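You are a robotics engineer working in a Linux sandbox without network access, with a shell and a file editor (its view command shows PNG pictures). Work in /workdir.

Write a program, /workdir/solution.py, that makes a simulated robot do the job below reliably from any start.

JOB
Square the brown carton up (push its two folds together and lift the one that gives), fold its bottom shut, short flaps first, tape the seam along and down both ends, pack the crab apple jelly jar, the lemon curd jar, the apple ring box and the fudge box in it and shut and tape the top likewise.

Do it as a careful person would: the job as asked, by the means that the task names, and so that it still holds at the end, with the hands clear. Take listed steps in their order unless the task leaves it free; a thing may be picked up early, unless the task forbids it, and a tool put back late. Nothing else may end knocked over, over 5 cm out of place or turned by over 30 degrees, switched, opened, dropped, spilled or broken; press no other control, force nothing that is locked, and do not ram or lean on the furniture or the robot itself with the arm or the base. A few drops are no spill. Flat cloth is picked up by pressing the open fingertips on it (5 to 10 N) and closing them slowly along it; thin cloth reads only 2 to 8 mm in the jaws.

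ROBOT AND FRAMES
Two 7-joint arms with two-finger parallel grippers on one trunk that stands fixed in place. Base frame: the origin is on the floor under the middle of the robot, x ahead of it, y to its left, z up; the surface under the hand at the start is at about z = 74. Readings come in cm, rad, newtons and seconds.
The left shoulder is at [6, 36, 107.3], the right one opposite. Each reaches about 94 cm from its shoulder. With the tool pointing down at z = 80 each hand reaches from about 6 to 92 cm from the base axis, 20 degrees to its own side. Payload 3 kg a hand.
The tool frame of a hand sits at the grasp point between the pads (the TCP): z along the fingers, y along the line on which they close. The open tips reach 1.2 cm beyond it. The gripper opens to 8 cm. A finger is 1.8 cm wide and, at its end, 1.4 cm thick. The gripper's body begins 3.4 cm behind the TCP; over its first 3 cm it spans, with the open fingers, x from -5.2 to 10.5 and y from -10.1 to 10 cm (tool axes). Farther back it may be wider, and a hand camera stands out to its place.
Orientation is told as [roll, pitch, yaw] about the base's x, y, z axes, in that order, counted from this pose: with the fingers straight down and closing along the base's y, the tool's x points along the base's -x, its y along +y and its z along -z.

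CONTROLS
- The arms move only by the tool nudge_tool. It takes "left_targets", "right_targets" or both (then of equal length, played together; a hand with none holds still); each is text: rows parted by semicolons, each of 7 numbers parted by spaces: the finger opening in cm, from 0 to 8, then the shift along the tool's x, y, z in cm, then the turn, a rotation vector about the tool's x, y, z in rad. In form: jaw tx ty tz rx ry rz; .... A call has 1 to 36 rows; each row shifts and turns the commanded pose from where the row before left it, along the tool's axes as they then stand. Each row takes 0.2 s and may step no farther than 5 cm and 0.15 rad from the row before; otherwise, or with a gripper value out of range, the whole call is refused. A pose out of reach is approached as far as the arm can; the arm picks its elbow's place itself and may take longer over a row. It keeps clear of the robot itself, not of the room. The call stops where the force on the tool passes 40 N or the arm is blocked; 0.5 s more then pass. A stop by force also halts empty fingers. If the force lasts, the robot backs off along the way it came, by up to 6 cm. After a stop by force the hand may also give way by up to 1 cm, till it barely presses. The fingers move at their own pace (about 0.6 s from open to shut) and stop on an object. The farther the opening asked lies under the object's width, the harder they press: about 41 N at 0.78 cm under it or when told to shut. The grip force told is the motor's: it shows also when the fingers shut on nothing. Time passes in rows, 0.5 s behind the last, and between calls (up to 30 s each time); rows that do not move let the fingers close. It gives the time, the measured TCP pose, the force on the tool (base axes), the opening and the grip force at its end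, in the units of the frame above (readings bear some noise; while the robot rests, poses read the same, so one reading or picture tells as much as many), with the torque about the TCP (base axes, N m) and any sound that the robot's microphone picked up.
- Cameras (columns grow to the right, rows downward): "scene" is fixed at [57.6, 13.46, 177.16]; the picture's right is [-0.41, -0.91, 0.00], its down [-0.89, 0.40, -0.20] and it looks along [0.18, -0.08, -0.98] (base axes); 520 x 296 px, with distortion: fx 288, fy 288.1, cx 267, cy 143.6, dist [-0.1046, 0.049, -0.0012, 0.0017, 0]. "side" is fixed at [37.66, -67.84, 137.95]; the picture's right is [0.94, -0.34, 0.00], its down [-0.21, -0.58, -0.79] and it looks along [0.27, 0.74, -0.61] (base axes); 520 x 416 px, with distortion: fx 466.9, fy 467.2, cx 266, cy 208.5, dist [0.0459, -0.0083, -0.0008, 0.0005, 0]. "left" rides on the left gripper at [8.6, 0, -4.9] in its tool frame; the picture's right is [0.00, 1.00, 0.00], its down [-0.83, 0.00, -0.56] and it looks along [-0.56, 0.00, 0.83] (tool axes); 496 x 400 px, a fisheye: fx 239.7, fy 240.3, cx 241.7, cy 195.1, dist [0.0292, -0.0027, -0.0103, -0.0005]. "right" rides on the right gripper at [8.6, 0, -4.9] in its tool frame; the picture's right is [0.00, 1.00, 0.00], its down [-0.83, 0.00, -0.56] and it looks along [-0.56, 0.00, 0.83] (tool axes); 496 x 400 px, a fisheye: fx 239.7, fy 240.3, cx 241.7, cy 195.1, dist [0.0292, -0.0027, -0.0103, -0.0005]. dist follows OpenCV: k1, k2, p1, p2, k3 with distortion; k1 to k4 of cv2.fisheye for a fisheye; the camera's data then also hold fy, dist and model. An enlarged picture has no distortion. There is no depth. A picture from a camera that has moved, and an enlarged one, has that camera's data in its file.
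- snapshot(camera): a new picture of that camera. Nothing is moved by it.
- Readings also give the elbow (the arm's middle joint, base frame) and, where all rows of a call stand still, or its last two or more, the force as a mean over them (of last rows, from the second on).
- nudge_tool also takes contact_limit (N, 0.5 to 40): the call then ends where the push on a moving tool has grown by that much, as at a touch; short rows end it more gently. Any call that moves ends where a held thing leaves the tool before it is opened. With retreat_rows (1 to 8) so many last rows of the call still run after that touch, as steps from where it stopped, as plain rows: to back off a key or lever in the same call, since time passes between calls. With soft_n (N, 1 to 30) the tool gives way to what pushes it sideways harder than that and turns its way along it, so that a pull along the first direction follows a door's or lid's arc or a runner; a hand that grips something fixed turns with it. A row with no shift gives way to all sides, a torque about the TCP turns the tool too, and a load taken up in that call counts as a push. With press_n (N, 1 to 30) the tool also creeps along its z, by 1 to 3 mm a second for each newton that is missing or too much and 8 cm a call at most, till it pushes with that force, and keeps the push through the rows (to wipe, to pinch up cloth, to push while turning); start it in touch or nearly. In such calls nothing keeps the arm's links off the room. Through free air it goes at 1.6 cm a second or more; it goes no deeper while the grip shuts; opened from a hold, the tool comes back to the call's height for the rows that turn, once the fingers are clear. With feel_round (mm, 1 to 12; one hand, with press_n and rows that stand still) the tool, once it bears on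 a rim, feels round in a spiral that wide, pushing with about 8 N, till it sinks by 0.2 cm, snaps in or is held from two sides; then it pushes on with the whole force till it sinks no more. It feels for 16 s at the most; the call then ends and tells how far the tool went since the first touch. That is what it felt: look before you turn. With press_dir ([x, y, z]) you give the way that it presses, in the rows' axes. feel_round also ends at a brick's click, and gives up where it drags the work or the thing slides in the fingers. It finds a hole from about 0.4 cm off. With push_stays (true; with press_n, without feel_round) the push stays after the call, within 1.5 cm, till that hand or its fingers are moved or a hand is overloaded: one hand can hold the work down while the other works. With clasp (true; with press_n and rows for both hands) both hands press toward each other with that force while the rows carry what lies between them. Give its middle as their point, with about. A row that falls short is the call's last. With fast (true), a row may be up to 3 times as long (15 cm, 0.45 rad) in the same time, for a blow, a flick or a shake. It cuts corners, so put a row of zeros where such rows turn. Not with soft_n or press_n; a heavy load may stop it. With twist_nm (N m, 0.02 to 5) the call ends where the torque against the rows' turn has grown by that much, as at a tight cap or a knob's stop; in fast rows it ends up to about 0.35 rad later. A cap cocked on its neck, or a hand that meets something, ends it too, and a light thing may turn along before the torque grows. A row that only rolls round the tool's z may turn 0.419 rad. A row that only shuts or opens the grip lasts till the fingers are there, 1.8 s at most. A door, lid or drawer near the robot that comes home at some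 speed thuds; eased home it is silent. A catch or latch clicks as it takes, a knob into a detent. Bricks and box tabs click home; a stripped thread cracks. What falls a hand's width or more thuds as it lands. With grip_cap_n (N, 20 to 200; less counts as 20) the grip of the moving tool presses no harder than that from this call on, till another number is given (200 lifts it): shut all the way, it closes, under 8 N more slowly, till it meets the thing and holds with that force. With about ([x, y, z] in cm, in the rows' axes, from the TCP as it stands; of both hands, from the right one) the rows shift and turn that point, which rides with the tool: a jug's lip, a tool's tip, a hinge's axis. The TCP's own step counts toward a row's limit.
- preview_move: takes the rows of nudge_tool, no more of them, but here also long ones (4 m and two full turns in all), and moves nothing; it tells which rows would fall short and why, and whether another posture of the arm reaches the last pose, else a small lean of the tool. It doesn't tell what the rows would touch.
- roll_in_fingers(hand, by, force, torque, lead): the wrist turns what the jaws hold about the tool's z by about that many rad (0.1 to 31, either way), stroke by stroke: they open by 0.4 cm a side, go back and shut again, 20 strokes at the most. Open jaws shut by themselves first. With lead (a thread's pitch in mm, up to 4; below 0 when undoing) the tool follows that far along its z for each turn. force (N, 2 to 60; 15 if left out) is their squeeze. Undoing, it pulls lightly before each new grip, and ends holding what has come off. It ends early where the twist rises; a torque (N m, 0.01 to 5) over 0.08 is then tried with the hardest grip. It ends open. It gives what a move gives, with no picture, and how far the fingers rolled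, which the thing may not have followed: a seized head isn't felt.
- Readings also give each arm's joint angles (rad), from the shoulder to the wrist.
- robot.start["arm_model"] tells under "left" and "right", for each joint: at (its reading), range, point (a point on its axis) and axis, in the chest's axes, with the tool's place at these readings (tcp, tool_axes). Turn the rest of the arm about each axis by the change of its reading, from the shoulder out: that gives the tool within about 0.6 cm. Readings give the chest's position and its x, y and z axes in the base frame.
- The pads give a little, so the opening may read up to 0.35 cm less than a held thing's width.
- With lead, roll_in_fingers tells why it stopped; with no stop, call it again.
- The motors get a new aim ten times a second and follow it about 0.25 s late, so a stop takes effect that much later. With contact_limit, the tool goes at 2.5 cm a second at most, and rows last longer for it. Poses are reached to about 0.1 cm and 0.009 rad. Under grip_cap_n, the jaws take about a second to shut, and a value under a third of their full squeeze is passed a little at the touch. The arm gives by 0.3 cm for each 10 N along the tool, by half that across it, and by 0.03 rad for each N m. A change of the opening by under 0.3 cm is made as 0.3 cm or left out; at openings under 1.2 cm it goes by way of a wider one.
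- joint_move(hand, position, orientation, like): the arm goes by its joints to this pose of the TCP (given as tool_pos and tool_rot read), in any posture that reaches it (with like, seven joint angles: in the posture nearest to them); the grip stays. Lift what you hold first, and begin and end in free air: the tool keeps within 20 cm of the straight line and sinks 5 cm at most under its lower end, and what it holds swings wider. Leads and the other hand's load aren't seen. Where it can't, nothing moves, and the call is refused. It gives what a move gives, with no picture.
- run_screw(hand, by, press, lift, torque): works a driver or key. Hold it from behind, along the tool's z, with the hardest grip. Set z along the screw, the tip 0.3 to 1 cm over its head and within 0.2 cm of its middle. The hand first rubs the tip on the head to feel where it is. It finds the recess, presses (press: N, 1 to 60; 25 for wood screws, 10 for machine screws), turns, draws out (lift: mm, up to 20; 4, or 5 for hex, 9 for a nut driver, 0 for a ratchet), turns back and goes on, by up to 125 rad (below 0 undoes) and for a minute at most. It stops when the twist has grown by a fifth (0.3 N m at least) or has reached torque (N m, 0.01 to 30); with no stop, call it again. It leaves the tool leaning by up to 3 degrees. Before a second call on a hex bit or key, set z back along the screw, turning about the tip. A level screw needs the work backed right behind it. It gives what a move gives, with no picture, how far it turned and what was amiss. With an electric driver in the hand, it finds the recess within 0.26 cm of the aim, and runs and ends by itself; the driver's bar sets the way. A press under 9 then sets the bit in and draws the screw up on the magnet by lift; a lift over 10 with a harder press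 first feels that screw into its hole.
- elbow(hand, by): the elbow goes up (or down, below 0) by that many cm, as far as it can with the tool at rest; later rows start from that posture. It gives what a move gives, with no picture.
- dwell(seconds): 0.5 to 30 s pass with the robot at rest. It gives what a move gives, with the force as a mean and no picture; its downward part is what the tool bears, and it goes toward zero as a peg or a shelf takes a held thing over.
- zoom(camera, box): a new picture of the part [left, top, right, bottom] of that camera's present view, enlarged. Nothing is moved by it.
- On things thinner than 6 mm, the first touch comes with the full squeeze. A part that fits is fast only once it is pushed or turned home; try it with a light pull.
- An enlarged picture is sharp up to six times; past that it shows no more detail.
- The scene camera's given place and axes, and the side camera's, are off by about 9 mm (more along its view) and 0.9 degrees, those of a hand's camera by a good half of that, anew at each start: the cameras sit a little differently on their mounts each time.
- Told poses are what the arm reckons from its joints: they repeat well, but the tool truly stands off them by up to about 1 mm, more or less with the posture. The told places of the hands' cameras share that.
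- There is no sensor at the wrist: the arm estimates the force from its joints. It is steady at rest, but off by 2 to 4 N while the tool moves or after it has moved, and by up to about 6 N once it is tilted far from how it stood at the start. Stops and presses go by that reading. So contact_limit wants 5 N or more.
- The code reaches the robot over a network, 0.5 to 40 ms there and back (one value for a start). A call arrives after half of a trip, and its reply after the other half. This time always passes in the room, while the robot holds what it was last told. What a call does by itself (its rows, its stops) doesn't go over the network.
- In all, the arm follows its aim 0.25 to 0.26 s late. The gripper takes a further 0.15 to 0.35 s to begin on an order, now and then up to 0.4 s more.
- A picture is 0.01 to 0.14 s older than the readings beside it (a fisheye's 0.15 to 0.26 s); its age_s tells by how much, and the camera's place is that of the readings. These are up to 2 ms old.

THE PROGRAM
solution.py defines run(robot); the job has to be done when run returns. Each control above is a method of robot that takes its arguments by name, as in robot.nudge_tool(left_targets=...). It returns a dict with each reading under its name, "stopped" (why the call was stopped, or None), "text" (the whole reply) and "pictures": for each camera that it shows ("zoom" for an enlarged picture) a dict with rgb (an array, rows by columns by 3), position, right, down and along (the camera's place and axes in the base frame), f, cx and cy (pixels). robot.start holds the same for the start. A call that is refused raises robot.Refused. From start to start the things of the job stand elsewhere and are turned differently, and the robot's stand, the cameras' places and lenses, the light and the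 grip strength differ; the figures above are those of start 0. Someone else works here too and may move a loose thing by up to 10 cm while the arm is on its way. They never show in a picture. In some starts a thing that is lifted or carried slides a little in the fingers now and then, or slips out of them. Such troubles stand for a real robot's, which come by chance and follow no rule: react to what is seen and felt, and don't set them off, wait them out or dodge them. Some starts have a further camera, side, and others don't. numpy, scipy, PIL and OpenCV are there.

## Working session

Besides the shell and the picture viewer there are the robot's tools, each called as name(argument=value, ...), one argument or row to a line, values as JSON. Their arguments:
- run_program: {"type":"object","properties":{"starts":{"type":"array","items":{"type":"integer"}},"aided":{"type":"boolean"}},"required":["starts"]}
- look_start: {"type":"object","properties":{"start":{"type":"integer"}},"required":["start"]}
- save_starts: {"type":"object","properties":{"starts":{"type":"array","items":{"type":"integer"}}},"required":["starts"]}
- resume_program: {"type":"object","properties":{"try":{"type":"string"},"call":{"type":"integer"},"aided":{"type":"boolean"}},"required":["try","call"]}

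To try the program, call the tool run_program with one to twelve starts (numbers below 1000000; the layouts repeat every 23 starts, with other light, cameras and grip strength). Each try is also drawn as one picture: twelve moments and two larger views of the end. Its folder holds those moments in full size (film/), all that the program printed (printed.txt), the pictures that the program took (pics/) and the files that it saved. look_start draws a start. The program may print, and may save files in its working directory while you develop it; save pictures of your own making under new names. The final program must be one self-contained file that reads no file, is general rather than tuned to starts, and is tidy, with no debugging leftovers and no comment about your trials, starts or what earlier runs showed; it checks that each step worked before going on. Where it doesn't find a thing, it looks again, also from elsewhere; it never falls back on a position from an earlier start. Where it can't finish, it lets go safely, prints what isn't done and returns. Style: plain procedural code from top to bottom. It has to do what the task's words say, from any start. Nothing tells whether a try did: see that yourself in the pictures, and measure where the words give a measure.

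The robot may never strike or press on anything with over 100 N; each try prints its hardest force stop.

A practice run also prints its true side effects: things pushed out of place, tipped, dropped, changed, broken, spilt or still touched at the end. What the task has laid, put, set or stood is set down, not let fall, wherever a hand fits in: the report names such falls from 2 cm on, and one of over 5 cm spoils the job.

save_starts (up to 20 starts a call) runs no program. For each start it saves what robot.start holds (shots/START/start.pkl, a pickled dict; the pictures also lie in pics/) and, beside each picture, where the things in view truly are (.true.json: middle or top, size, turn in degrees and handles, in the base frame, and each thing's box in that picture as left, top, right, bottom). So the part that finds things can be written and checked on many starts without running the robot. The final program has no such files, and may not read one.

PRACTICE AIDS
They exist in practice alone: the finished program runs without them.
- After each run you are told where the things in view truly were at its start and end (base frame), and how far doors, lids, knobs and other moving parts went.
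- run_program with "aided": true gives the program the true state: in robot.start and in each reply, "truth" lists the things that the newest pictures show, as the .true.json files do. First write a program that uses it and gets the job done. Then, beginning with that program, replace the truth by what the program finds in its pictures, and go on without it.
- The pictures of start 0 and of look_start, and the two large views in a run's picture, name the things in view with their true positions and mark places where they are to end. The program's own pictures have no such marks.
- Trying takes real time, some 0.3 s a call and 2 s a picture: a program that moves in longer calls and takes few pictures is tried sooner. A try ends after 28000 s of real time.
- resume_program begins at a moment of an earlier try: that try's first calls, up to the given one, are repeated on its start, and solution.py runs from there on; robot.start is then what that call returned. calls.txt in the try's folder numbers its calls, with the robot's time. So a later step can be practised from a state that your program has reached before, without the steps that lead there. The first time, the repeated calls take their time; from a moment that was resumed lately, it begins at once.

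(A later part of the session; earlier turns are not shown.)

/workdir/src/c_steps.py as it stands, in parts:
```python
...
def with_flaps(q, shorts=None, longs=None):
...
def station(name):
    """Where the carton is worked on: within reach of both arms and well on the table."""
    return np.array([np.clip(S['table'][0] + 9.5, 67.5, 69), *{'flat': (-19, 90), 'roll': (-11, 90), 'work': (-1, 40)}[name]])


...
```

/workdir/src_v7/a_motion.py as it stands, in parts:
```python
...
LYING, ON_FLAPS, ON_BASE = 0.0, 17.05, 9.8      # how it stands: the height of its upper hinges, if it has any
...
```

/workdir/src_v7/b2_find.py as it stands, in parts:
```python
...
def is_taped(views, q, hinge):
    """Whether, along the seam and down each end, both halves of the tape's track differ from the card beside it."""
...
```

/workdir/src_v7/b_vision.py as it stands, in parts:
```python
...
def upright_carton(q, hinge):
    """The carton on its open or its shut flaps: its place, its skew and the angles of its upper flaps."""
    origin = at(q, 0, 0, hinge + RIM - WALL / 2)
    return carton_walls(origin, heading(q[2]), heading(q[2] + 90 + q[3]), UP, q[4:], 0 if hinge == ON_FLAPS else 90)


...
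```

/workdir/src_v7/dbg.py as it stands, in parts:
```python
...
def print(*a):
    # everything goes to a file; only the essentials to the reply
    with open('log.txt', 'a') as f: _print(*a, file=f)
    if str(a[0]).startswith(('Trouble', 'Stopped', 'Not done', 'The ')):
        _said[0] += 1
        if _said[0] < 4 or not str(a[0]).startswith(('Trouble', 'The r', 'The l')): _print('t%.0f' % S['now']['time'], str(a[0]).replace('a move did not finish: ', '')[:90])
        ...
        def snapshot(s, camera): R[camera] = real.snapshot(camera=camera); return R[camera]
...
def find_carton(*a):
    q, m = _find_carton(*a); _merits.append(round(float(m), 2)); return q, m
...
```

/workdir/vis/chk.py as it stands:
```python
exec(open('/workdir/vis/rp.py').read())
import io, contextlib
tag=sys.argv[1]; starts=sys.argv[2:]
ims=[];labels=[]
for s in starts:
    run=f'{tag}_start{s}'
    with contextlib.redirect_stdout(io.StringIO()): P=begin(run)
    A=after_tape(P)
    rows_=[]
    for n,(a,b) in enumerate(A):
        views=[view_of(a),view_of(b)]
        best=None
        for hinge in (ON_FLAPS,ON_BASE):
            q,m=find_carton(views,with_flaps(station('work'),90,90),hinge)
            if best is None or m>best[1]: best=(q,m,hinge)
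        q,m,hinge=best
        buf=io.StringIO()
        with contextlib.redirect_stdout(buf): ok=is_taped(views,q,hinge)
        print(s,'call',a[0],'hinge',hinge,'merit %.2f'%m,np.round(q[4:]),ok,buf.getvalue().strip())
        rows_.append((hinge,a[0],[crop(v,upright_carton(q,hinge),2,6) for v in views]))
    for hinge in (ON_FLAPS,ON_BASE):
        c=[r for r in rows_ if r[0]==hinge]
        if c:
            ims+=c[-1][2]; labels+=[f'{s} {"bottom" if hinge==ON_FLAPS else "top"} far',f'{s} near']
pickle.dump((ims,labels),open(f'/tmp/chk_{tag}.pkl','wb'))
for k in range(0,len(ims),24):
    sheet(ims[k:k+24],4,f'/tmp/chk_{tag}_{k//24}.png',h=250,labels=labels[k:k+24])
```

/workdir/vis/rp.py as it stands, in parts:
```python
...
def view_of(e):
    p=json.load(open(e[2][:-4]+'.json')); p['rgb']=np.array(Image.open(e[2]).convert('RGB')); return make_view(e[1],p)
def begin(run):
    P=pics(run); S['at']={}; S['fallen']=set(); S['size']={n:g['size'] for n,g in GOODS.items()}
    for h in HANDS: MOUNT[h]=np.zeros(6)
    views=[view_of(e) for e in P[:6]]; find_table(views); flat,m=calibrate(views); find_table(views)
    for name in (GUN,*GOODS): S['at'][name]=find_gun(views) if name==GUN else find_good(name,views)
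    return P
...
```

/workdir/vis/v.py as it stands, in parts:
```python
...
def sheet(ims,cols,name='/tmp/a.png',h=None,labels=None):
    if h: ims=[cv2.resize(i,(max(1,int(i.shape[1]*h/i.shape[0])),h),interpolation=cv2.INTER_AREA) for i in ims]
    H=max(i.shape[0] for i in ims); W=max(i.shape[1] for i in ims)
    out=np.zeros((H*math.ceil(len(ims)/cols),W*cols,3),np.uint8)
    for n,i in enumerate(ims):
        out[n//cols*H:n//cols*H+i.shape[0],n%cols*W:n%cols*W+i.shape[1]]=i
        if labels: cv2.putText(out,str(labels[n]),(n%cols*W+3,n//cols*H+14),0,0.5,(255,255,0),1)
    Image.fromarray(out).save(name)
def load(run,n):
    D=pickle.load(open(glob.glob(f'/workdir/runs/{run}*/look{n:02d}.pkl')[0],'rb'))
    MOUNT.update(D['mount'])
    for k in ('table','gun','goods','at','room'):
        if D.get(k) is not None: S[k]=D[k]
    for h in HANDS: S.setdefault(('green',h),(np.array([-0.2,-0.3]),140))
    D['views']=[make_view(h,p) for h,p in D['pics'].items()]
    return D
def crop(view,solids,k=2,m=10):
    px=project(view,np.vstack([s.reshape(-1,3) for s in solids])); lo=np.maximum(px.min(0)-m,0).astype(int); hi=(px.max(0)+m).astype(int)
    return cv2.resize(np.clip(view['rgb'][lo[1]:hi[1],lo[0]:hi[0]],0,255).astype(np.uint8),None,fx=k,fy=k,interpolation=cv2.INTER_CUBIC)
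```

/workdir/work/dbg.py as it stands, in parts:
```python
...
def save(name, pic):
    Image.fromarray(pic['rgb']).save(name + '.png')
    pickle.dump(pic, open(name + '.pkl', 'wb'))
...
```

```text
truly, at the start (base frame, cm): brown carton middle [67.4, 3.3, 74.2], turned -83.0 degrees; crab apple jelly jar middle [75.8, 23.5, 77.1], turned 23.0 degrees; brown carton inside top [63.2, 2.8, 81.8], turned -83.0 degrees; lemon curd jar middle [65.5, -27.2, 77.1], turned -123.0 degrees; apple ring box middle [87.3, 23.4, 77.0], turned -167.0 degrees; fudge box middle [75.0, -30.3, 76.0], turned -118.0 degrees; brown carton back bottom flap middle [60.7, -12.7, 75.1], turned to 0.0 degrees (shut 90.0, open 0.0); brown carton right wall middle [69.7, -14.6, 74.4], turned to 2.0 degrees (shut 90.0, open 0.0); brown carton back wall middle [69.3, -11.6, 75.1], turned to 178.0 degrees (shut 90.0, open 0.0); brown carton right top flap middle [77.9, -13.5, 74.4], turned to -0.0 degrees (shut 90.0, open 0.0); brown carton back top flap middle [77.9, -10.5, 75.1], turned to 0.0 degrees (shut 90.0, open 0.0); brown carton left bottom flap middle [58.8, 5.2, 74.8], turned to 0.0 degrees (shut 90.0, open 0.0); brown carton front bottom flap middle [58.8, 2.2, 74.2], turned to 0.0 degrees (shut 90.0, open 0.0); brown carton left wall middle [67.0, 6.3, 74.8], turned to 2.0 degrees (shut 90.0, open 0.0); brown carton front top flap middle [76.0, 4.4, 74.2], turned to 0.0 degrees (shut 90.0, open 0.0); brown carton left top flap middle [75.2, 7.3, 74.8], turned to 0.0 degrees (shut 90.0, open 0.0)
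truly, at the end (base frame, cm): brown carton middle [73.0, -6.4, 79.0], turned -140.0 degrees; crab apple jelly jar middle [66.6, -7.2, 77.8], turned 14.0 degrees; brown carton inside top [68.0, -0.5, 74.8], turned -140.0 degrees; lemon curd jar middle [69.0, 4.8, 77.2], turned 129.0 degrees; apple ring box middle [73.2, 0.1, 77.7], turned 130.0 degrees; fudge box middle [61.9, -1.8, 76.7], turned -50.0 degrees; brown carton right top flap middle [62.4, -5.0, 83.4], turned to 89.9 degrees (shut 90.0, open 0.0); brown carton right wall middle [59.6, -7.6, 79.0], turned to 87.5 degrees (shut 90.0, open 0.0); brown carton back top flap middle [65.1, 2.0, 83.8], turned to 90.2 degrees (shut 90.0, open 0.0); brown carton front top flap middle [70.5, -3.5, 83.8], turned to 90.2 degrees (shut 90.0, open 0.0); brown carton back wall middle [62.6, 4.9, 79.0], turned to 92.5 degrees (shut 90.0, open 0.0); brown carton left top flap middle [73.1, 3.6, 83.4], turned to 89.9 degrees (shut 90.0, open 0.0); brown carton left wall middle [76.0, 6.1, 79.0], turned to 87.5 degrees (shut 90.0, open 0.0); red tape gun middle [82.5, 38.6, 76.9], turned -2.0 degrees; brown carton back bottom flap middle [65.1, 2.0, 74.2], turned to 90.0 degrees (shut 90.0, open 0.0); brown carton front bottom flap middle [70.5, -3.5, 74.2], turned to 90.0 degrees (shut 90.0, open 0.0)
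truly, parts that move: brown carton back bottom flap turns from 90 (shut) to 0 (open) degrees: 0 at the start, -1.5 to 90.3 on the way, 90 at the end; brown carton right wall turns from 90 (shut) to 0 (open) degrees: 2 at the start, 2 to 135 on the way, 87.5 at the end; brown carton back wall turns from 90 (shut) to 0 (open) degrees: 178 at the start, 45 to 178 on the way, 92.5 at the end; brown carton right top flap turns from 90 (shut) to 0 (open) degrees: -0 at the start, -125.1 to 102.9 on the way, 89.9 at the end; brown carton back top flap turns from 90 (shut) to 0 (open) degrees: 0 at the start, -127.4 to 90.3 on the way, 90.2 at the end; brown carton left bottom flap turns from 90 (shut) to 0 (open) degrees: 0 at the start, 0 to 113.6 on the way, 89.7 at the end; brown carton front bottom flap turns from 90 (shut) to 0 (open) degrees: 0 at the start, -2.1 to 90.3 on the way, 90 at the end; brown carton left wall turns from 90 (shut) to 0 (open) degrees: 2 at the start, 2 to 135 on the way, 87.5 at the end
Trouble: a move did not finish: stopped in row 4 (right hand): the held thing left the tool; the commanded pose is now the measured one
The carton is packed and taped.

start 243: the program ran to its end; ended at 1046 s after 464 calls; force stops 0; side effects: none; picture: runs/098_start243/film.png
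truly, at the start (base frame, cm): crab apple jelly jar middle [83.2, 37.4, 77.1], turned 87.0 degrees; brown carton inside top [68.8, 17.5, 81.8], turned -90.0 degrees; lemon curd jar middle [64.6, -24.9, 77.1], turned 71.0 degrees; apple ring box middle [65.7, 35.6, 77.0], turned -43.0 degrees; fudge box middle [79.5, -18.8, 76.0], turned 10.0 degrees; brown carton left bottom flap middle [64.8, 20.5, 74.8], turned to 0.0 degrees (shut 90.0, open 0.0); brown carton front bottom flap middle [64.4, 17.5, 74.2], turned to 0.0 degrees (shut 90.0, open 0.0); brown carton right bottom flap middle [64.8, -0.5, 74.4], turned to -0.0 degrees (shut 90.0, open 0.0); brown carton back bottom flap middle [64.4, 2.5, 75.1], turned to 0.0 degrees (shut 90.0, open 0.0); brown carton left wall middle [73.0, 20.5, 74.8], turned to 2.0 degrees (shut 90.0, open 0.0); brown carton right wall middle [73.0, -0.5, 74.4], turned to 2.0 degrees (shut 90.0, open 0.0); red tape gun middle [72.9, 48.8, 76.9], turned 0.0 degrees; brown carton back wall middle [73.0, 2.5, 75.1], turned to 178.0 degrees (shut 90.0, open 0.0); brown carton left top flap middle [81.2, 20.5, 74.8], turned to 0.0 degrees (shut 90.0, open 0.0); brown carton right top flap middle [81.2, -0.5, 74.4], turned to -0.0 degrees (shut 90.0, open 0.0); brown carton front top flap middle [81.6, 17.5, 74.2], turned to 0.0 degrees (shut 90.0, open 0.0)
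truly, at the end (base frame, cm): brown carton middle [72.7, -7.0, 79.0], turned -141.0 degrees; crab apple jelly jar middle [66.4, -7.5, 77.8], turned 33.0 degrees; brown carton inside top [67.9, -1.0, 74.8], turned -141.0 degrees; lemon curd jar middle [68.6, 4.9, 77.8], turned -177.0 degrees; apple ring box middle [73.1, -0.4, 77.7], turned -51.0 degrees; fudge box middle [61.7, -2.3, 76.7], turned 129.0 degrees; brown carton right top flap middle [62.2, -5.4, 83.4], turned to 89.7 degrees (shut 90.0, open 0.0); brown carton right wall middle [59.3, -8.0, 79.0], turned to 87.5 degrees (shut 90.0, open 0.0); brown carton front top flap middle [70.3, -4.0, 83.8], turned to 90.0 degrees (shut 90.0, open 0.0); brown carton back top flap middle [65.0, 1.6, 83.8], turned to 89.9 degrees (shut 90.0, open 0.0); brown carton back wall middle [62.5, 4.5, 79.0], turned to 92.5 degrees (shut 90.0, open 0.0); brown carton left top flap middle [73.1, 3.0, 83.4], turned to 89.7 degrees (shut 90.0, open 0.0); red tape gun middle [73.4, 49.0, 76.9], turned 0.0 degrees; brown carton right bottom flap middle [62.2, -5.4, 74.5], turned to 89.7 degrees (shut 90.0, open 0.0); brown carton left wall middle [75.9, 5.5, 79.0], turned to 87.5 degrees (shut 90.0, open 0.0); brown carton front bottom flap middle [70.3, -4.0, 74.2], turned to 90.0 degrees (shut 90.0, open 0.0)
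truly, parts that move: brown carton left bottom flap turns from 90 (shut) to 0 (open) degrees: 0 at the start, 0 to 117.1 on the way, 89.7 at the end; brown carton front bottom flap turns from 90 (shut) to 0 (open) degrees: 0 at the start, -4.2 to 90.3 on the way, 90 at the end; brown carton right bottom flap turns from 90 (shut) to 0 (open) degrees: -0 at the start, -0 to 116.5 on the way, 89.7 at the end; brown carton back bottom flap turns from 90 (shut) to 0 (open) degrees: 0 at the start, -1.5 to 90.3 on the way, 90 at the end; brown carton left wall turns from 90 (shut) to 0 (open) degrees: 2 at the start, 2 to 135 on the way, 87.5 at the end; brown carton right wall turns from 90 (shut) to 0 (open) degrees: 2 at the start, 2 to 135 on the way, 87.5 at the end; brown carton back wall turns from 90 (shut) to 0 (open) degrees: 178 at the start, 45 to 178 on the way, 92.5 at the end; brown carton left top flap turns from 90 (shut) to 0 (open) degrees: 0 at the start, -122.7 to 100.2 on the way, 89.7 at the end
The carton is packed and taped.

start 244: the program ran to its end; ended at 1050 s after 458 calls; force stops 0; side effects: none; picture: runs/098_start244/film.png
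truly, at the start (base frame, cm): brown carton middle [68.2, 9.7, 74.2], turned -92.0 degrees; crab apple jelly jar middle [61.6, 25.5, 77.1], turned -126.0 degrees; brown carton inside top [64.0, 9.8, 81.8], turned -92.0 degrees; lemon curd jar middle [62.1, -27.3, 77.1], turned 160.0 degrees; apple ring box middle [74.7, 27.7, 77.0], turned 25.0 degrees; fudge box middle [73.3, -29.7, 76.0], turned 82.0 degrees; brown carton right bottom flap middle [59.3, -8.0, 74.4], turned to -0.0 degrees (shut 90.0, open 0.0); brown carton back bottom flap middle [59.0, -5.0, 75.1], turned to 0.0 degrees (shut 90.0, open 0.0); brown carton left bottom flap middle [60.1, 13.0, 74.8], turned to 0.0 degrees (shut 90.0, open 0.0); brown carton front bottom flap middle [59.6, 10.0, 74.2], turned to 0.0 degrees (shut 90.0, open 0.0); brown carton right wall middle [67.5, -8.3, 74.4], turned to 2.0 degrees (shut 90.0, open 0.0); brown carton left wall middle [68.3, 12.7, 74.8], turned to 2.0 degrees (shut 90.0, open 0.0); brown carton back wall middle [67.6, -5.3, 75.1], turned to 178.0 degrees (shut 90.0, open 0.0); brown carton left top flap middle [76.5, 12.4, 74.8], turned to 0.0 degrees (shut 90.0, open 0.0); brown carton right top flap middle [75.8, -8.6, 74.4], turned to -0.0 degrees (shut 90.0, open 0.0); red tape gun middle [75.4, 42.8, 76.9], turned -12.0 degrees
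truly, at the end (base frame, cm): brown carton middle [73.1, -6.1, 79.0], turned -140.0 degrees; brown carton inside top [68.2, -0.2, 74.8], turned -140.0 degrees; lemon curd jar middle [69.0, 5.7, 77.8], turned -85.0 degrees; apple ring box middle [73.7, 0.4, 77.7], turned -50.0 degrees; fudge box middle [62.3, -1.6, 76.7], turned 129.0 degrees; brown carton right top flap middle [62.6, -4.7, 83.4], turned to 89.7 degrees (shut 90.0, open 0.0); brown carton right wall middle [59.8, -7.2, 79.0], turned to 87.6 degrees (shut 90.0, open 0.0); brown carton back top flap middle [65.3, 2.4, 83.8], turned to 90.0 degrees (shut 90.0, open 0.0); brown carton back wall middle [62.9, 5.3, 79.0], turned to 92.4 degrees (shut 90.0, open 0.0); brown carton front top flap middle [70.7, -3.2, 83.8], turned to 90.0 degrees (shut 90.0, open 0.0); brown carton left top flap middle [73.4, 3.9, 83.4], turned to 89.7 degrees (shut 90.0, open 0.0); red tape gun middle [75.9, 42.8, 76.9], turned -11.0 degrees; brown carton right bottom flap middle [62.6, -4.7, 74.5], turned to 89.7 degrees (shut 90.0, open 0.0); brown carton left wall middle [76.2, 6.4, 79.0], turned to 87.6 degrees (shut 90.0, open 0.0); brown carton back bottom flap middle [65.3, 2.4, 74.2], turned to 90.0 degrees (shut 90.0, open 0.0); brown carton front bottom flap middle [70.7, -3.2, 74.2], turned to 90.0 degrees (shut 90.0, open 0.0)
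truly, parts that move: brown carton right bottom flap turns from 90 (shut) to 0 (open) degrees: -0 at the start, -0 to 117.1 on the way, 89.7 at the end; brown carton back bottom flap turns from 90 (shut) to 0 (open) degrees: 0 at the start, -1.5 to 90.3 on the way, 90 at the end; brown carton left bottom flap turns from 90 (shut) to 0 (open) degrees: 0 at the start, 0 to 113.6 on the way, 89.7 at the end; brown carton front bottom flap turns from 90 (shut) to 0 (open) degrees: 0 at the start, -1.5 to 90.3 on the way, 90 at the end; brown carton right wall turns from 90 (shut) to 0 (open) degrees: 2 at the start, 2 to 135 on the way, 87.6 at the end; brown carton left wall turns from 90 (shut) to 0 (open) degrees: 2 at the start, 2 to 135 on the way, 87.6 at the end; brown carton back wall turns from 90 (shut) to 0 (open) degrees: 178 at the start, 45 to 178 on the way, 92.4 at the end; brown carton left top flap turns from 90 (shut) to 0 (open) degrees: 0 at the start, -125.2 to 102.2 on the way, 89.7 at the end
The carton is packed and taped.

start 245: the program ran to its end; ended at 1144 s after 514 calls; force stops 0; side effects: none; picture: runs/098_start245/film.png
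truly, at the start (base frame, cm): brown carton middle [67.4, 5.2, 74.2], turned -89.0 degrees; crab apple jelly jar middle [67.2, 23.6, 77.1], turned 135.0 degrees; brown carton inside top [63.2, 5.1, 81.8], turned -89.0 degrees; lemon curd jar middle [65.3, -22.9, 77.1], turned 74.0 degrees; apple ring box middle [80.9, 26.3, 77.0], turned 2.0 degrees; fudge box middle [68.0, -36.1, 76.0], turned -109.0 degrees; brown carton right bottom flap middle [59.5, -13.0, 74.4], turned to -0.0 degrees (shut 90.0, open 0.0); brown carton back bottom flap middle [59.1, -10.0, 75.1], turned to 0.0 degrees (shut 90.0, open 0.0); brown carton right wall middle [67.8, -12.9, 74.4], turned to 2.0 degrees (shut 90.0, open 0.0); brown carton back wall middle [67.7, -9.8, 75.1], turned to 178.0 degrees (shut 90.0, open 0.0); brown carton left bottom flap middle [59.1, 8.0, 74.8], turned to 0.0 degrees (shut 90.0, open 0.0); brown carton front bottom flap middle [58.8, 5.0, 74.2], turned to 0.0 degrees (shut 90.0, open 0.0); brown carton right top flap middle [76.0, -12.7, 74.4], turned to -0.0 degrees (shut 90.0, open 0.0); brown carton left wall middle [67.4, 8.2, 74.8], turned to 2.0 degrees (shut 90.0, open 0.0); brown carton back top flap middle [76.3, -9.7, 75.1], turned to 0.0 degrees (shut 90.0, open 0.0); red tape gun middle [71.1, 41.5, 76.9], turned -9.0 degrees
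truly, at the end (base frame, cm): brown carton middle [72.9, -6.3, 79.0], turned -141.0 degrees; crab apple jelly jar middle [66.2, -6.9, 77.8], turned 117.0 degrees; brown carton inside top [68.0, -0.4, 74.8], turned -141.0 degrees; lemon curd jar middle [68.8, 5.6, 77.8], turned -155.0 degrees; apple ring box middle [73.1, 0.2, 77.7], turned -51.0 degrees; fudge box middle [62.1, -1.4, 76.7], turned -51.0 degrees; brown carton right top flap middle [62.4, -4.8, 83.4], turned to 89.7 degrees (shut 90.0, open 0.0); brown carton right wall middle [59.5, -7.3, 79.0], turned to 87.5 degrees (shut 90.0, open 0.0); red tape gun middle [71.9, 41.9, 76.9], turned -7.0 degrees; brown carton back top flap middle [65.1, 2.2, 83.8], turned to 89.9 degrees (shut 90.0, open 0.0); brown carton back wall middle [62.7, 5.2, 79.0], turned to 92.5 degrees (shut 90.0, open 0.0); brown carton front top flap middle [70.5, -3.4, 83.8], turned to 90.0 degrees (shut 90.0, open 0.0); brown carton left top flap middle [73.2, 3.6, 83.4], turned to 89.7 degrees (shut 90.0, open 0.0); brown carton right bottom flap middle [62.4, -4.8, 74.5], turned to 89.7 degrees (shut 90.0, open 0.0); brown carton left wall middle [76.1, 6.2, 79.0], turned to 87.5 degrees (shut 90.0, open 0.0); brown carton back bottom flap middle [65.1, 2.2, 74.2], turned to 90.0 degrees (shut 90.0, open 0.0)
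truly, parts that move: brown carton right bottom flap turns from 90 (shut) to 0 (open) degrees: -0 at the start, -0 to 119.1 on the way, 89.7 at the end; brown carton back bottom flap turns from 90 (shut) to 0 (open) degrees: 0 at the start, -1.5 to 90.3 on the way, 90 at the end; brown carton right wall turns from 90 (shut) to 0 (open) degrees: 2 at the start, 2 to 135 on the way, 87.5 at the end; brown carton back wall turns from 90 (shut) to 0 (open) degrees: 178 at the start, 45 to 178 on the way, 92.5 at the end; brown carton left bottom flap turns from 90 (shut) to 0 (open) degrees: 0 at the start, 0 to 114.3 on the way, 89.7 at the end; brown carton front bottom flap turns from 90 (shut) to 0 (open) degrees: 0 at the start, -0.7 to 90.3 on the way, 90 at the end; brown carton right top flap turns from 90 (shut) to 0 (open) degrees: -0 at the start, -124.6 to 104.9 on the way, 89.7 at the end; brown carton left wall turns from 90 (shut) to 0 (open) degrees: 2 at the start, 2 to 135 on the way, 87.5 at the end
Trouble: a move did not finish: stopped in row 4 (left hand): the held thing left the tool; the commanded pose is now the measured one
The carton is packed and taped.

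start 246: the program ran to its end; ended at 1010 s after 449 calls; force stops 0; side effects: none; picture: runs/098_start246/film.png
truly, at the start (base frame, cm): brown carton middle [72.8, 17.4, 74.2], turned -109.0 degrees; crab apple jelly jar middle [57.6, 35.3, 77.1], turned -92.0 degrees; brown carton inside top [68.8, 18.7, 81.8], turned -109.0 degrees; lemon curd jar middle [61.9, -27.1, 77.1], turned 164.0 degrees; apple ring box middle [81.4, 39.6, 77.0], turned 0.0 degrees; fudge box middle [65.3, -13.3, 76.0], turned 13.0 degrees; brown carton left bottom flap middle [66.0, 22.9, 74.8], turned to 0.0 degrees (shut 90.0, open 0.0); brown carton front bottom flap middle [64.6, 20.2, 74.2], turned to 0.0 degrees (shut 90.0, open 0.0); brown carton left wall middle [73.8, 20.2, 74.8], turned to 2.0 degrees (shut 90.0, open 0.0); brown carton right bottom flap middle [59.1, 3.0, 74.4], turned to -0.0 degrees (shut 90.0, open 0.0); brown carton back bottom flap middle [59.7, 6.0, 75.1], turned to 0.0 degrees (shut 90.0, open 0.0); brown carton back wall middle [67.9, 3.2, 75.1], turned to 178.0 degrees (shut 90.0, open 0.0); red tape gun middle [80.0, 52.4, 76.9], turned 9.0 degrees
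truly, at the end (base frame, cm): brown carton middle [73.2, -6.4, 79.0], turned -141.0 degrees; crab apple jelly jar middle [67.0, -6.9, 77.8], turned -117.0 degrees; brown carton inside top [68.4, -0.4, 74.8], turned -141.0 degrees; lemon curd jar middle [69.0, 5.6, 77.8], turned -81.0 degrees; apple ring box middle [73.4, 0.3, 77.7], turned -51.0 degrees; fudge box middle [62.2, -1.6, 76.7], turned 129.0 degrees; brown carton right top flap middle [62.7, -4.9, 83.4], turned to 89.8 degrees (shut 90.0, open 0.0); brown carton right wall middle [59.8, -7.4, 79.0], turned to 87.5 degrees (shut 90.0, open 0.0); brown carton back top flap middle [65.4, 2.2, 83.8], turned to 90.1 degrees (shut 90.0, open 0.0); brown carton back wall middle [63.0, 5.1, 79.0], turned to 92.5 degrees (shut 90.0, open 0.0); brown carton front top flap middle [70.8, -3.4, 83.8], turned to 90.1 degrees (shut 90.0, open 0.0); brown carton left top flap middle [73.5, 3.6, 83.4], turned to 89.8 degrees (shut 90.0, open 0.0); brown carton left wall middle [76.4, 6.2, 79.0], turned to 87.5 degrees (shut 90.0, open 0.0); brown carton back bottom flap middle [65.4, 2.2, 74.2], turned to 90.0 degrees (shut 90.0, open 0.0); brown carton front bottom flap middle [70.8, -3.4, 74.2], turned to 90.0 degrees (shut 90.0, open 0.0); brown carton left bottom flap middle [73.5, 3.6, 74.5], turned to 89.7 degrees (shut 90.0, open 0.0)
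truly, parts that move: brown carton left bottom flap turns from 90 (shut) to 0 (open) degrees: 0 at the start, 0 to 112.9 on the way, 89.7 at the end; brown carton front bottom flap turns from 90 (shut) to 0 (open) degrees: 0 at the start, -1.3 to 90.3 on the way, 90 at the end; brown carton left wall turns from 90 (shut) to 0 (open) degrees: 2 at the start, 2 to 135 on the way, 87.5 at the end; brown carton right bottom flap turns from 90 (shut) to 0 (open) degrees: -0 at the start, -0 to 116.1 on the way, 89.7 at the end; brown carton back bottom flap turns from 90 (shut) to 0 (open) degrees: 0 at the start, -1.5 to 90.3 on the way, 90 at the end; brown carton back wall turns from 90 (shut) to 0 (open) degrees: 178 at the start, 45 to 178 on the way, 92.5 at the end; brown carton left top flap turns from 90 (shut) to 0 (open) degrees: 0 at the start, -123.8 to 104 on the way, 89.8 at the end; brown carton front top flap turns from 90 (shut) to 0 (open) degrees: 0 at the start, -123.6 to 90.3 on the way, 90.1 at the end
The carton is packed and taped.
```

```bash
cd /workdir
cd vis; python3 chk.py 098 236 237 238 239 240 241 242 243 244 245 246 | cut -c1-90; cd ..; for s in 241 242 244 245; do echo == $s; ls runs/098_start$s/pics | grep png | sort -n | sed 's/.png//; s/_left/L/; s/_right/R/' | tr '\n' ' '; echo; done; sort -k4 runs/098_start241/calls.txt | awk '{print $4,$5,$6}' | uniq -c
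```

```text
236 call 251 hinge 17.05 merit 0.60 [89. 88. 90. 86.] True tape 0.75 [0.2  0.91]
236 call 519 hinge 9.8 merit 0.65 [89. 88. 90. 89.] True tape 0.72 [0.21 0.68]
237 call 258 hinge 17.05 merit 0.58 [90. 88. 90. 87.] True tape 0.7 [0.21 0.93]
237 call 529 hinge 9.8 merit 0.61 [90. 89. 90. 90.] True tape 0.7 [0.24 0.73]
238 call 251 hinge 17.05 merit 0.55 [90. 87. 90. 87.] True tape 0.74 [0.2 0.9]
238 call 509 hinge 9.8 merit 0.62 [90. 89. 90. 90.] True tape 0.74 [0.21 0.79]
239 call 259 hinge 17.05 merit 0.64 [89. 88. 90. 88.] True tape 0.74 [0.2 0.9]
239 call 527 hinge 9.8 merit 0.65 [90. 89. 90. 89.] True tape 0.73 [0.2  0.67]
240 call 238 hinge 17.05 merit 0.63 [89. 88. 90. 87.] True tape 0.74 [0.22 0.88]
240 call 500 hinge 9.8 merit 0.65 [90. 89. 90. 90.] True tape 0.73 [0.21 0.81]
241 call 311 hinge 17.05 merit 0.55 [90. 89. 90. 87.] True tape 0.71 [0.22 0.88]
241 call 571 hinge 9.8 merit 0.60 [90. 88. 90. 89.] True tape 0.73 [0.26 0.78]
242 call 274 hinge 17.05 merit 0.59 [90. 87. 90. 87.] True tape 0.77 [0.23 0.89]
242 call 543 hinge 9.8 merit 0.63 [90. 89. 90. 90.] True tape 0.79 [0.26 0.81]
243 call 514 hinge 9.8 merit 0.62 [89. 87. 90. 88.] True tape 0.76 [0.21 0.68]
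244 call 249 hinge 17.05 merit 0.61 [89. 88. 90. 87.] True tape 0.75 [0.2  0.86]
244 call 508 hinge 9.8 merit 0.65 [89. 88. 90. 90.] True tape 0.71 [0.22 0.65]
245 call 295 hinge 17.05 merit 0.61 [89. 88. 90. 87.] True tape 0.74 [0.19 0.88]
245 call 566 hinge 9.8 merit 0.66 [89. 88. 90. 90.] True tape 0.74 [0.17 0.69]
246 call 237 hinge 17.05 merit 0.60 [89. 88. 90. 86.] True tape 0.75 [0.21 0.83]
246 call 498 hinge 9.8 merit 0.66 [89. 88. 90. 89.] True tape 0.75 [0.22 0.62]
== 241
000L 000R 000_scene 000_side 004L 005R 009L 010R 013L 014R 018L 033R 048R 063L 078L 079R 089L 090R 108L 109R 127L 128R 143L 144R 157L 158R 177L 178R 187L 192L 201L 212R 232L 238L 239R 246L 251L 260L 270R 280L 306L 311L 312R 321L 322R 338L 339R 353L 354R 368L 369R 374L 387L 390L 391R 396R 409R 412L 413R 418L 431L 434L 435R 440R 452R 456L 457R 468L 469R 480L 481R 498L 499R 507L 513L 521L 530R 540L 566L 571L 572R 
== 242
000L 000R 000_scene 000_side 004L 005R 009L 010R 013L 014R 018R 033R 036R 040R 043R 059R 074L 089L 104L 105R 115L 116R 133L 134R 151L 152R 167L 168R 180L 181R 200L 201R 209L 214L 223L 233R 242L 269L 274L 275R 284L 285R 301L 302R 316L 317R 331L 332R 338L 350L 353L 354R 360R 372R 376L 377R 382L 394L 398L 399R 404R 416R 419L 420R 432L 433R 444L 445R 462L 463R 471L 472R 480L 485L 493L 504R 513L 538L 543L 544R 
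== 244
000L 000R 000_scene 000_side 004L 005R 009L 010R 013L 014R 018L 033R 048R 063L 078L 079R 089L 090R 108L 109R 127L 128R 143L 144R 157L 158R 177L 178R 186L 191L 200L 210R 218L 245L 249L 250R 259L 260R 277L 278R 292L 293R 307L 308R 313L 326L 329L 330R 335R 348R 351L 352R 357L 370L 373L 374R 379R 392R 395L 396R 408L 409R 420L 421R 438L 439R 446L 451L 460L 469R 478L 503L 508L 509R 
== 245
000L 000R 000_scene 000_side 004L 005R 009L 010R 014L 015R 019R 034L 049R 064L 065R 075L 076R 094L 095R 112L 113R 128L 129R 142L 143R 162L 163R 171L 177L 192L 195L 198L 205L 218L 222L 223R 230L 235L 244L 255R 264L 290L 295L 296R 304L 305R 322L 323R 337L 338R 352L 353R 358L 371L 374L 375R 380R 383R 396R 399L 400R 405L 418L 421L 422R 427R 440R 443L 444R 455L 456R 467L 468R 485L 486R 494L 499L 507L 517R 528L 561L 566L 567R 
     61 dwell  
     35 joint_move  
    343 nudge_tool  
     77 snapshot  
```

```bash
cd /workdir/vis; cat > chk2.py <<'E'
exec(open('/workdir/vis/rp.py').read())
def im(s,n):
    f=glob.glob(f'/workdir/runs/098_start{s}/pics/{n:03d}_*.png')[0]
    return np.array(Image.open(f).convert('RGB'))
L=[(244,392),(242,416),(242,18),(242,43),(241,178),(241,212),(241,238),(241,239),(245,177),(245,195),(241,270),(241,312)]
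ims=[im(*e) for e in L]
sheet(ims,4,'/tmp/a.png',h=300,labels=[f'{s}/{n}' for s,n in L])
E
python3 chk2.py; cd ..; sed -n 168,212p runs/098_start241/calls.txt | tr '\n' ';' | sed 's/nudge_tool/n/g'; echo;  ls runs/098_start241/film; ls runs/098_start243/pics | grep png | sort -n | sed 's/.png//; s/_left/L/; s/_right/R/' | tr '\n' ' '
```

```text
168 377.1 s n;169 377.9 s n;170 378.6 s n;171 379.3 s n;172 382.5 s n;173 384.8 s n;174 386.2 s n;175 387.2 s dwell;176 387.3 s snapshot;177 391.3 s n;178 392.5 s n;179 393.8 s joint_move;180 395.2 s joint_move;181 396.6 s joint_move;182 398.8 s n;183 400.0 s n;184 400.7 s n;185 403.1 s n;186 409.4 s n;187 410.5 s n;188 412.1 s n;189 413.2 s n;190 414.6 s n;191 418.5 s n;192 420.2 s joint_move;193 421.7 s n;194 422.7 s dwell;195 422.8 s snapshot;196 428.1 s n;197 432.1 s joint_move;198 435.5 s n;199 436.5 s dwell;200 436.5 s snapshot;201 436.6 s snapshot;202 440.7 s n;203 443.2 s joint_move;204 445.1 s n;205 450.2 s n;206 451.3 s dwell;207 451.3 s snapshot;208 452.8 s n;209 455.8 s n;210 457.1 s n;211 458.1 s dwell;212 458.2 s snapshot;
00_0s.png
01_50s.png
02_91s.png
03_137s.png
04_203s.png
05_285s.png
06_362s.png
07_504s.png
08_706s.png
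09_871s.png
10_1024s.png
11_1155s.png
000L 000R 000_scene 000_side 004L 005R 009L 010R 013L 014R 018R 033L 048R 063L 078L 079R 089L 090R 108L 109R 127L 128R 143L 144R 156L 157R 176L 177R 185L 190L 199L 209R 218L 245L 250L 252R 260L 261R 278L 279R 293L 294R 308L 309R 314L 327L 330L 331R 336R 349R 352L 353R 358L 371L 374L 375R 380R 393R 396L 397R 409L 410R 421L 422R 439L 440R 447L 452L 461L 473R 483L 508L 514L 515R 
```

View /tmp/a.png

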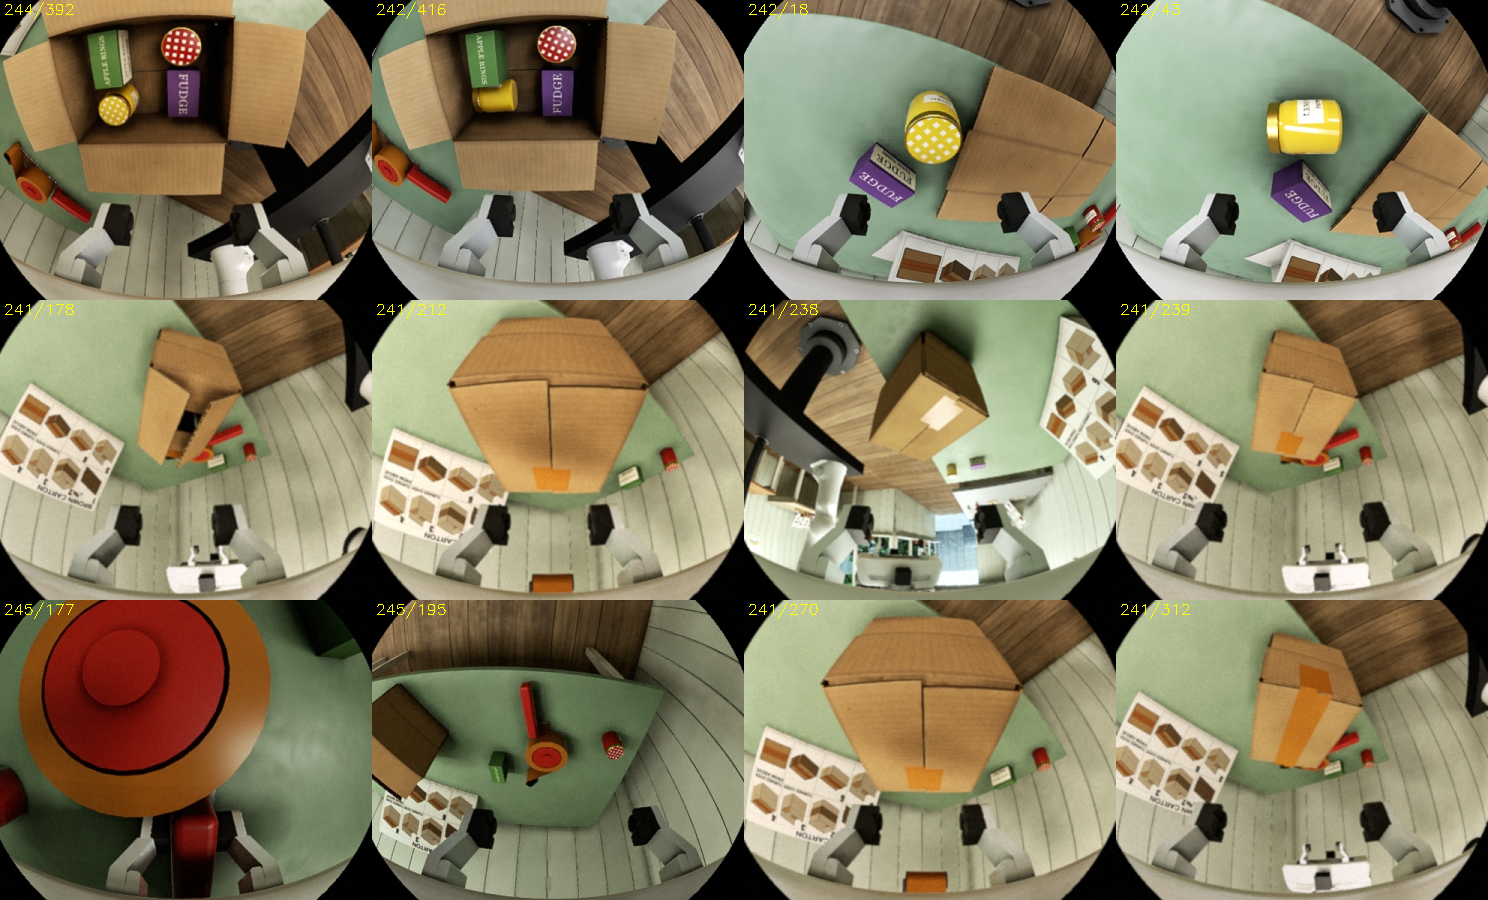

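```bash
cd /workdir/vis; python3 - <<'E'
exec(open('/workdir/vis/rp.py').read())
import io, contextlib
ims,labels=pickle.load(open('/tmp/chk_098.pkl','rb'))
with contextlib.redirect_stdout(io.StringIO()): P=begin('098_start243')
views=[view_of(e) for e in P if e[0] in (250,252)]
q,m=find_carton(views,with_flaps(station('work'),90,90),ON_FLAPS); print(is_taped(views,q,ON_FLAPS))
ims+=[crop(v,upright_carton(q,ON_FLAPS),2,6) for v in views]; labels+=['243 bottom far','243 near']
ims=[np.uint8(255*(i/255.)**0.65) if 'far' in l else i for i,l in zip(ims,labels)]
sheet(ims,8,'/tmp/a.png',h=180,labels=labels)
E
cd ..; cat vis/mkstate.py; sed -n 1,137p src/dbg.py | grep -n -A22 "def restore"; cat src/t22.py
```

```text
tape 0.75 [0.22 0.83]
True
# mkstate.py RUN PIC : writes RUN/look99.pkl (for restore) with the carton as seen in the pair from PIC
exec(open('rp.py').read())
run,pic=sys.argv[1],int(sys.argv[2]); hinge=float(sys.argv[3]); guess=eval(sys.argv[4])
P=begin(run)
views=[view_of(e) for e in P if e[0] in (pic,pic+1)]
q,m=find_carton(views,np.array(guess,float),hinge); print(np.round(q,1),m,S['at'],S['table'])
pickle.dump(dict(mount=dict(MOUNT),table=S['table'],at=S['at'],room=S['room'],found=q),open(f'/workdir/runs/{run}/look99.pkl','wb'))
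99:def restore(run, n):
100-    import glob
101-    D = pickle.load(open(glob.glob('/workdir/runs/%s*/look%02d.pkl' % (run, n))[0], 'rb'))
102-    MOUNT.update(D['mount']); S.update({k: D[k] for k in ('table', 'at', 'room')})
103-    S['jaw'] = {h: 0.0 if S['now'][h + '_grip_force'] > 10 else min(8.0, round(gap(h), 1)) for h in HANDS}
104-    for h in HANDS: S.setdefault(('green', h), (np.array([-0.2, -0.3]), 140))
105-    return D
106-def gun_state(q=None, hinge=0):
107-    g = _note_truth(S['robot'].snapshot(camera='left')).get('red tape gun')
108-    if not g: return ''
109-    p, r = pose('left'); G = r @ GUN_IN_HAND
110-    H = G.T @ (np.array(g['handles'][0]) - p) + GRIP_AT; C = G.T @ (np.array(g['centre']) - p) + GRIP_AT
111-    d = C - H
112-    twist, tilt = bearing(d) - 10.8, math.degrees(math.asin(d[2] / np.linalg.norm(d)))
113-    out = 'H%s twist %.1f tilt %.1f' % (np.round(H, 1).tolist(), twist, tilt)
114-    if q is not None:
115-        R = rot(UP, twist) @ rot([0, 1, 0], -tilt)
116-        w = p + G @ (C + R @ (ROLLER_AT - [9.39, 1.79, 0]) - GRIP_AT) - at(q, 0, 0, hinge)
117-        out += ' roller %.2f %.2f %.2f' % (w @ heading(q[2]), w @ heading(q[2] + 90), w[2])
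118-    return out
119-def glog(tag, q, hinge):
120-    f = force('left')
121-    (p, r), (pc, rc) = pose('left'), S['cmd']['left']


def run(robot):
    setup(robot); q = restore('092_start212', 66)['found']; gun = restore('092_start212', 67)['found']
    S['carton'] = q; S['gun home'] = S['at'][GUN] = gun; S['put_back']['left'] = gun_grip(gun, 0); S['fallen'].add(GUN)
    back_off()
    R = (np.array([56.0, 30.0, TABLE + 32]), down(-30))
    def trial(stage):
        p, r = pose('left')
        print(stage, S['now']['left_joint angles'])
        print(robot.preview_move(left_targets=rows('left', [(p + 15 * UP, r)]))['text'][:400])
        for tag, goal, like in (('up like', (p + 15 * UP, r), rest_posture(0.1)), ('rest like', R, rest_posture(0.1)), ('rest', R, None)):
            try:
                reply = call('joint_move', hand='left', position=goal[0].tolist(), orientation=Rot.from_matrix(goal[1] @ DOWN).as_euler('xyz').tolist(), **({} if like is None else dict(like=like.tolist())))
                print(tag, reply['stopped'], reply['left_joint angles'], reply['text'][:100]); S['cmd']['left'] = pose('left')
                if reply['left_joint angles'][4] > -1.5: return True
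            except Failed as trouble:
                print(tag, trouble)
    rest('right')
    if trial('right away'): return
    S['roller'] = ROLLER_AT - GRIP_AT
    attempt(go, 'left', on_seam(q, ON_BASE, -8, 15, off=5), on_seam(q, ON_BASE, -10, 0, off=12))
    trial('leaned back')
```

View /tmp/a.png

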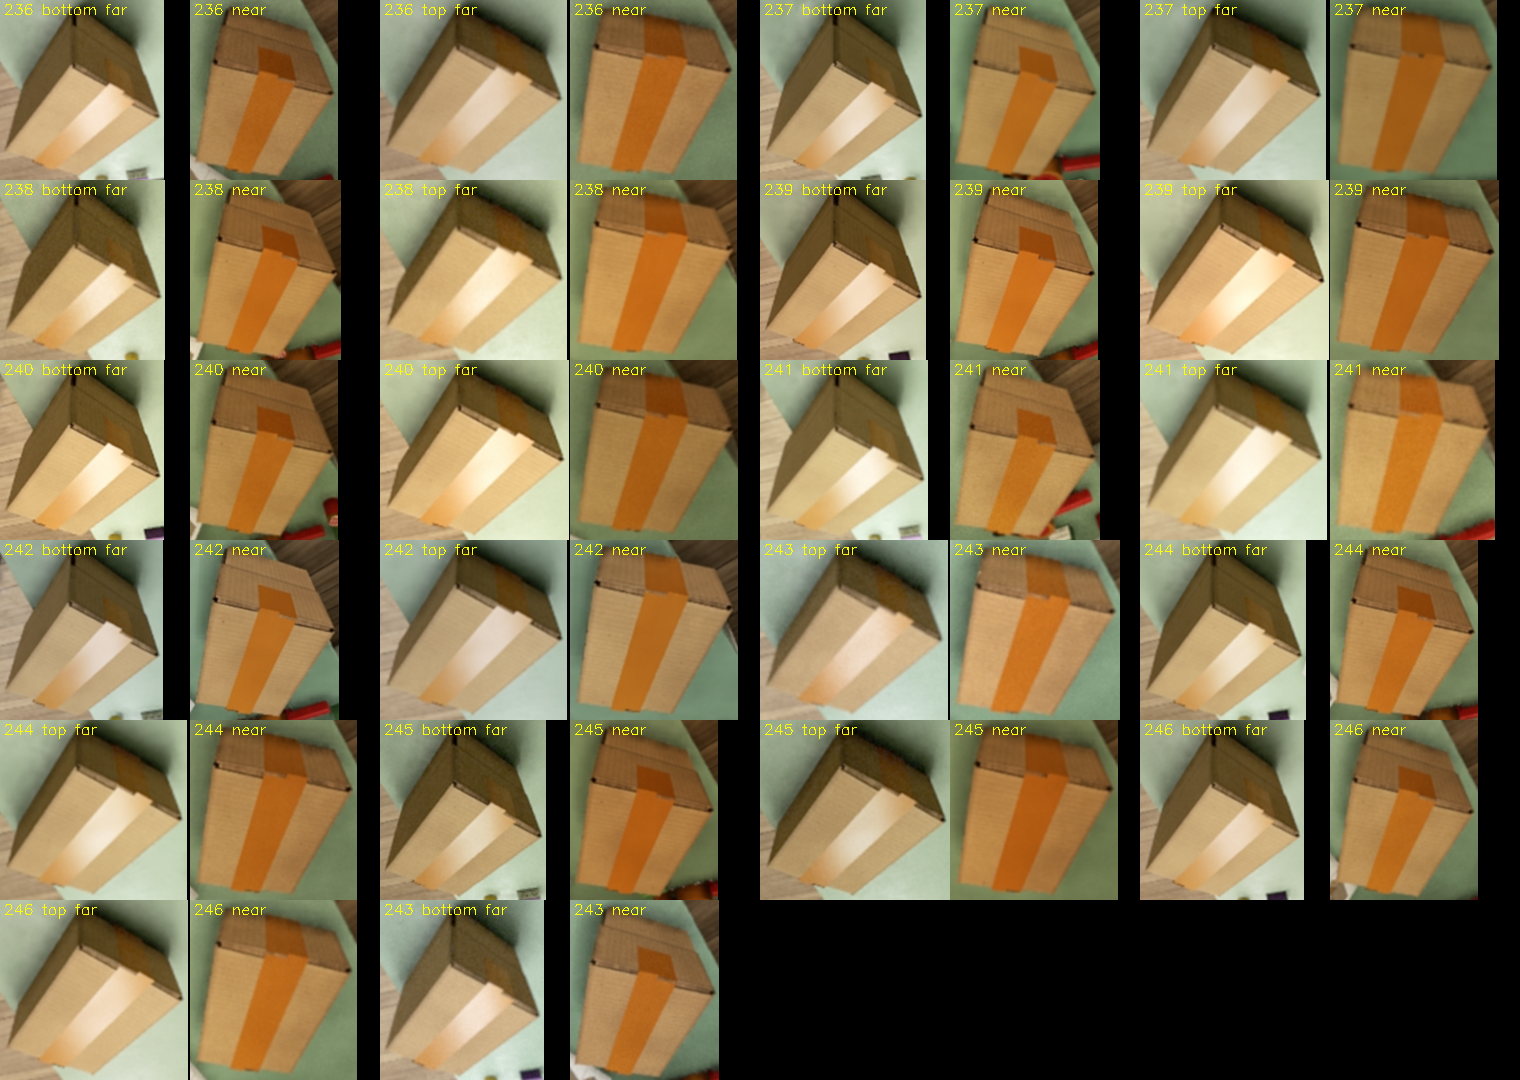

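```bash
cd /workdir; cat > solution.py <<'E'
from PIL import Image
def run(robot):
    print(robot.start['text'][:1500])
    for cam in ('scene', 'side', 'left', 'right'):
        try:
            Image.fromarray(robot.snapshot(camera=cam)['pictures'][cam]['rgb']).save('probe_%s.png' % cam)
        except Exception as e:
            print(cam, e)
E
```

```text
(no output)
```

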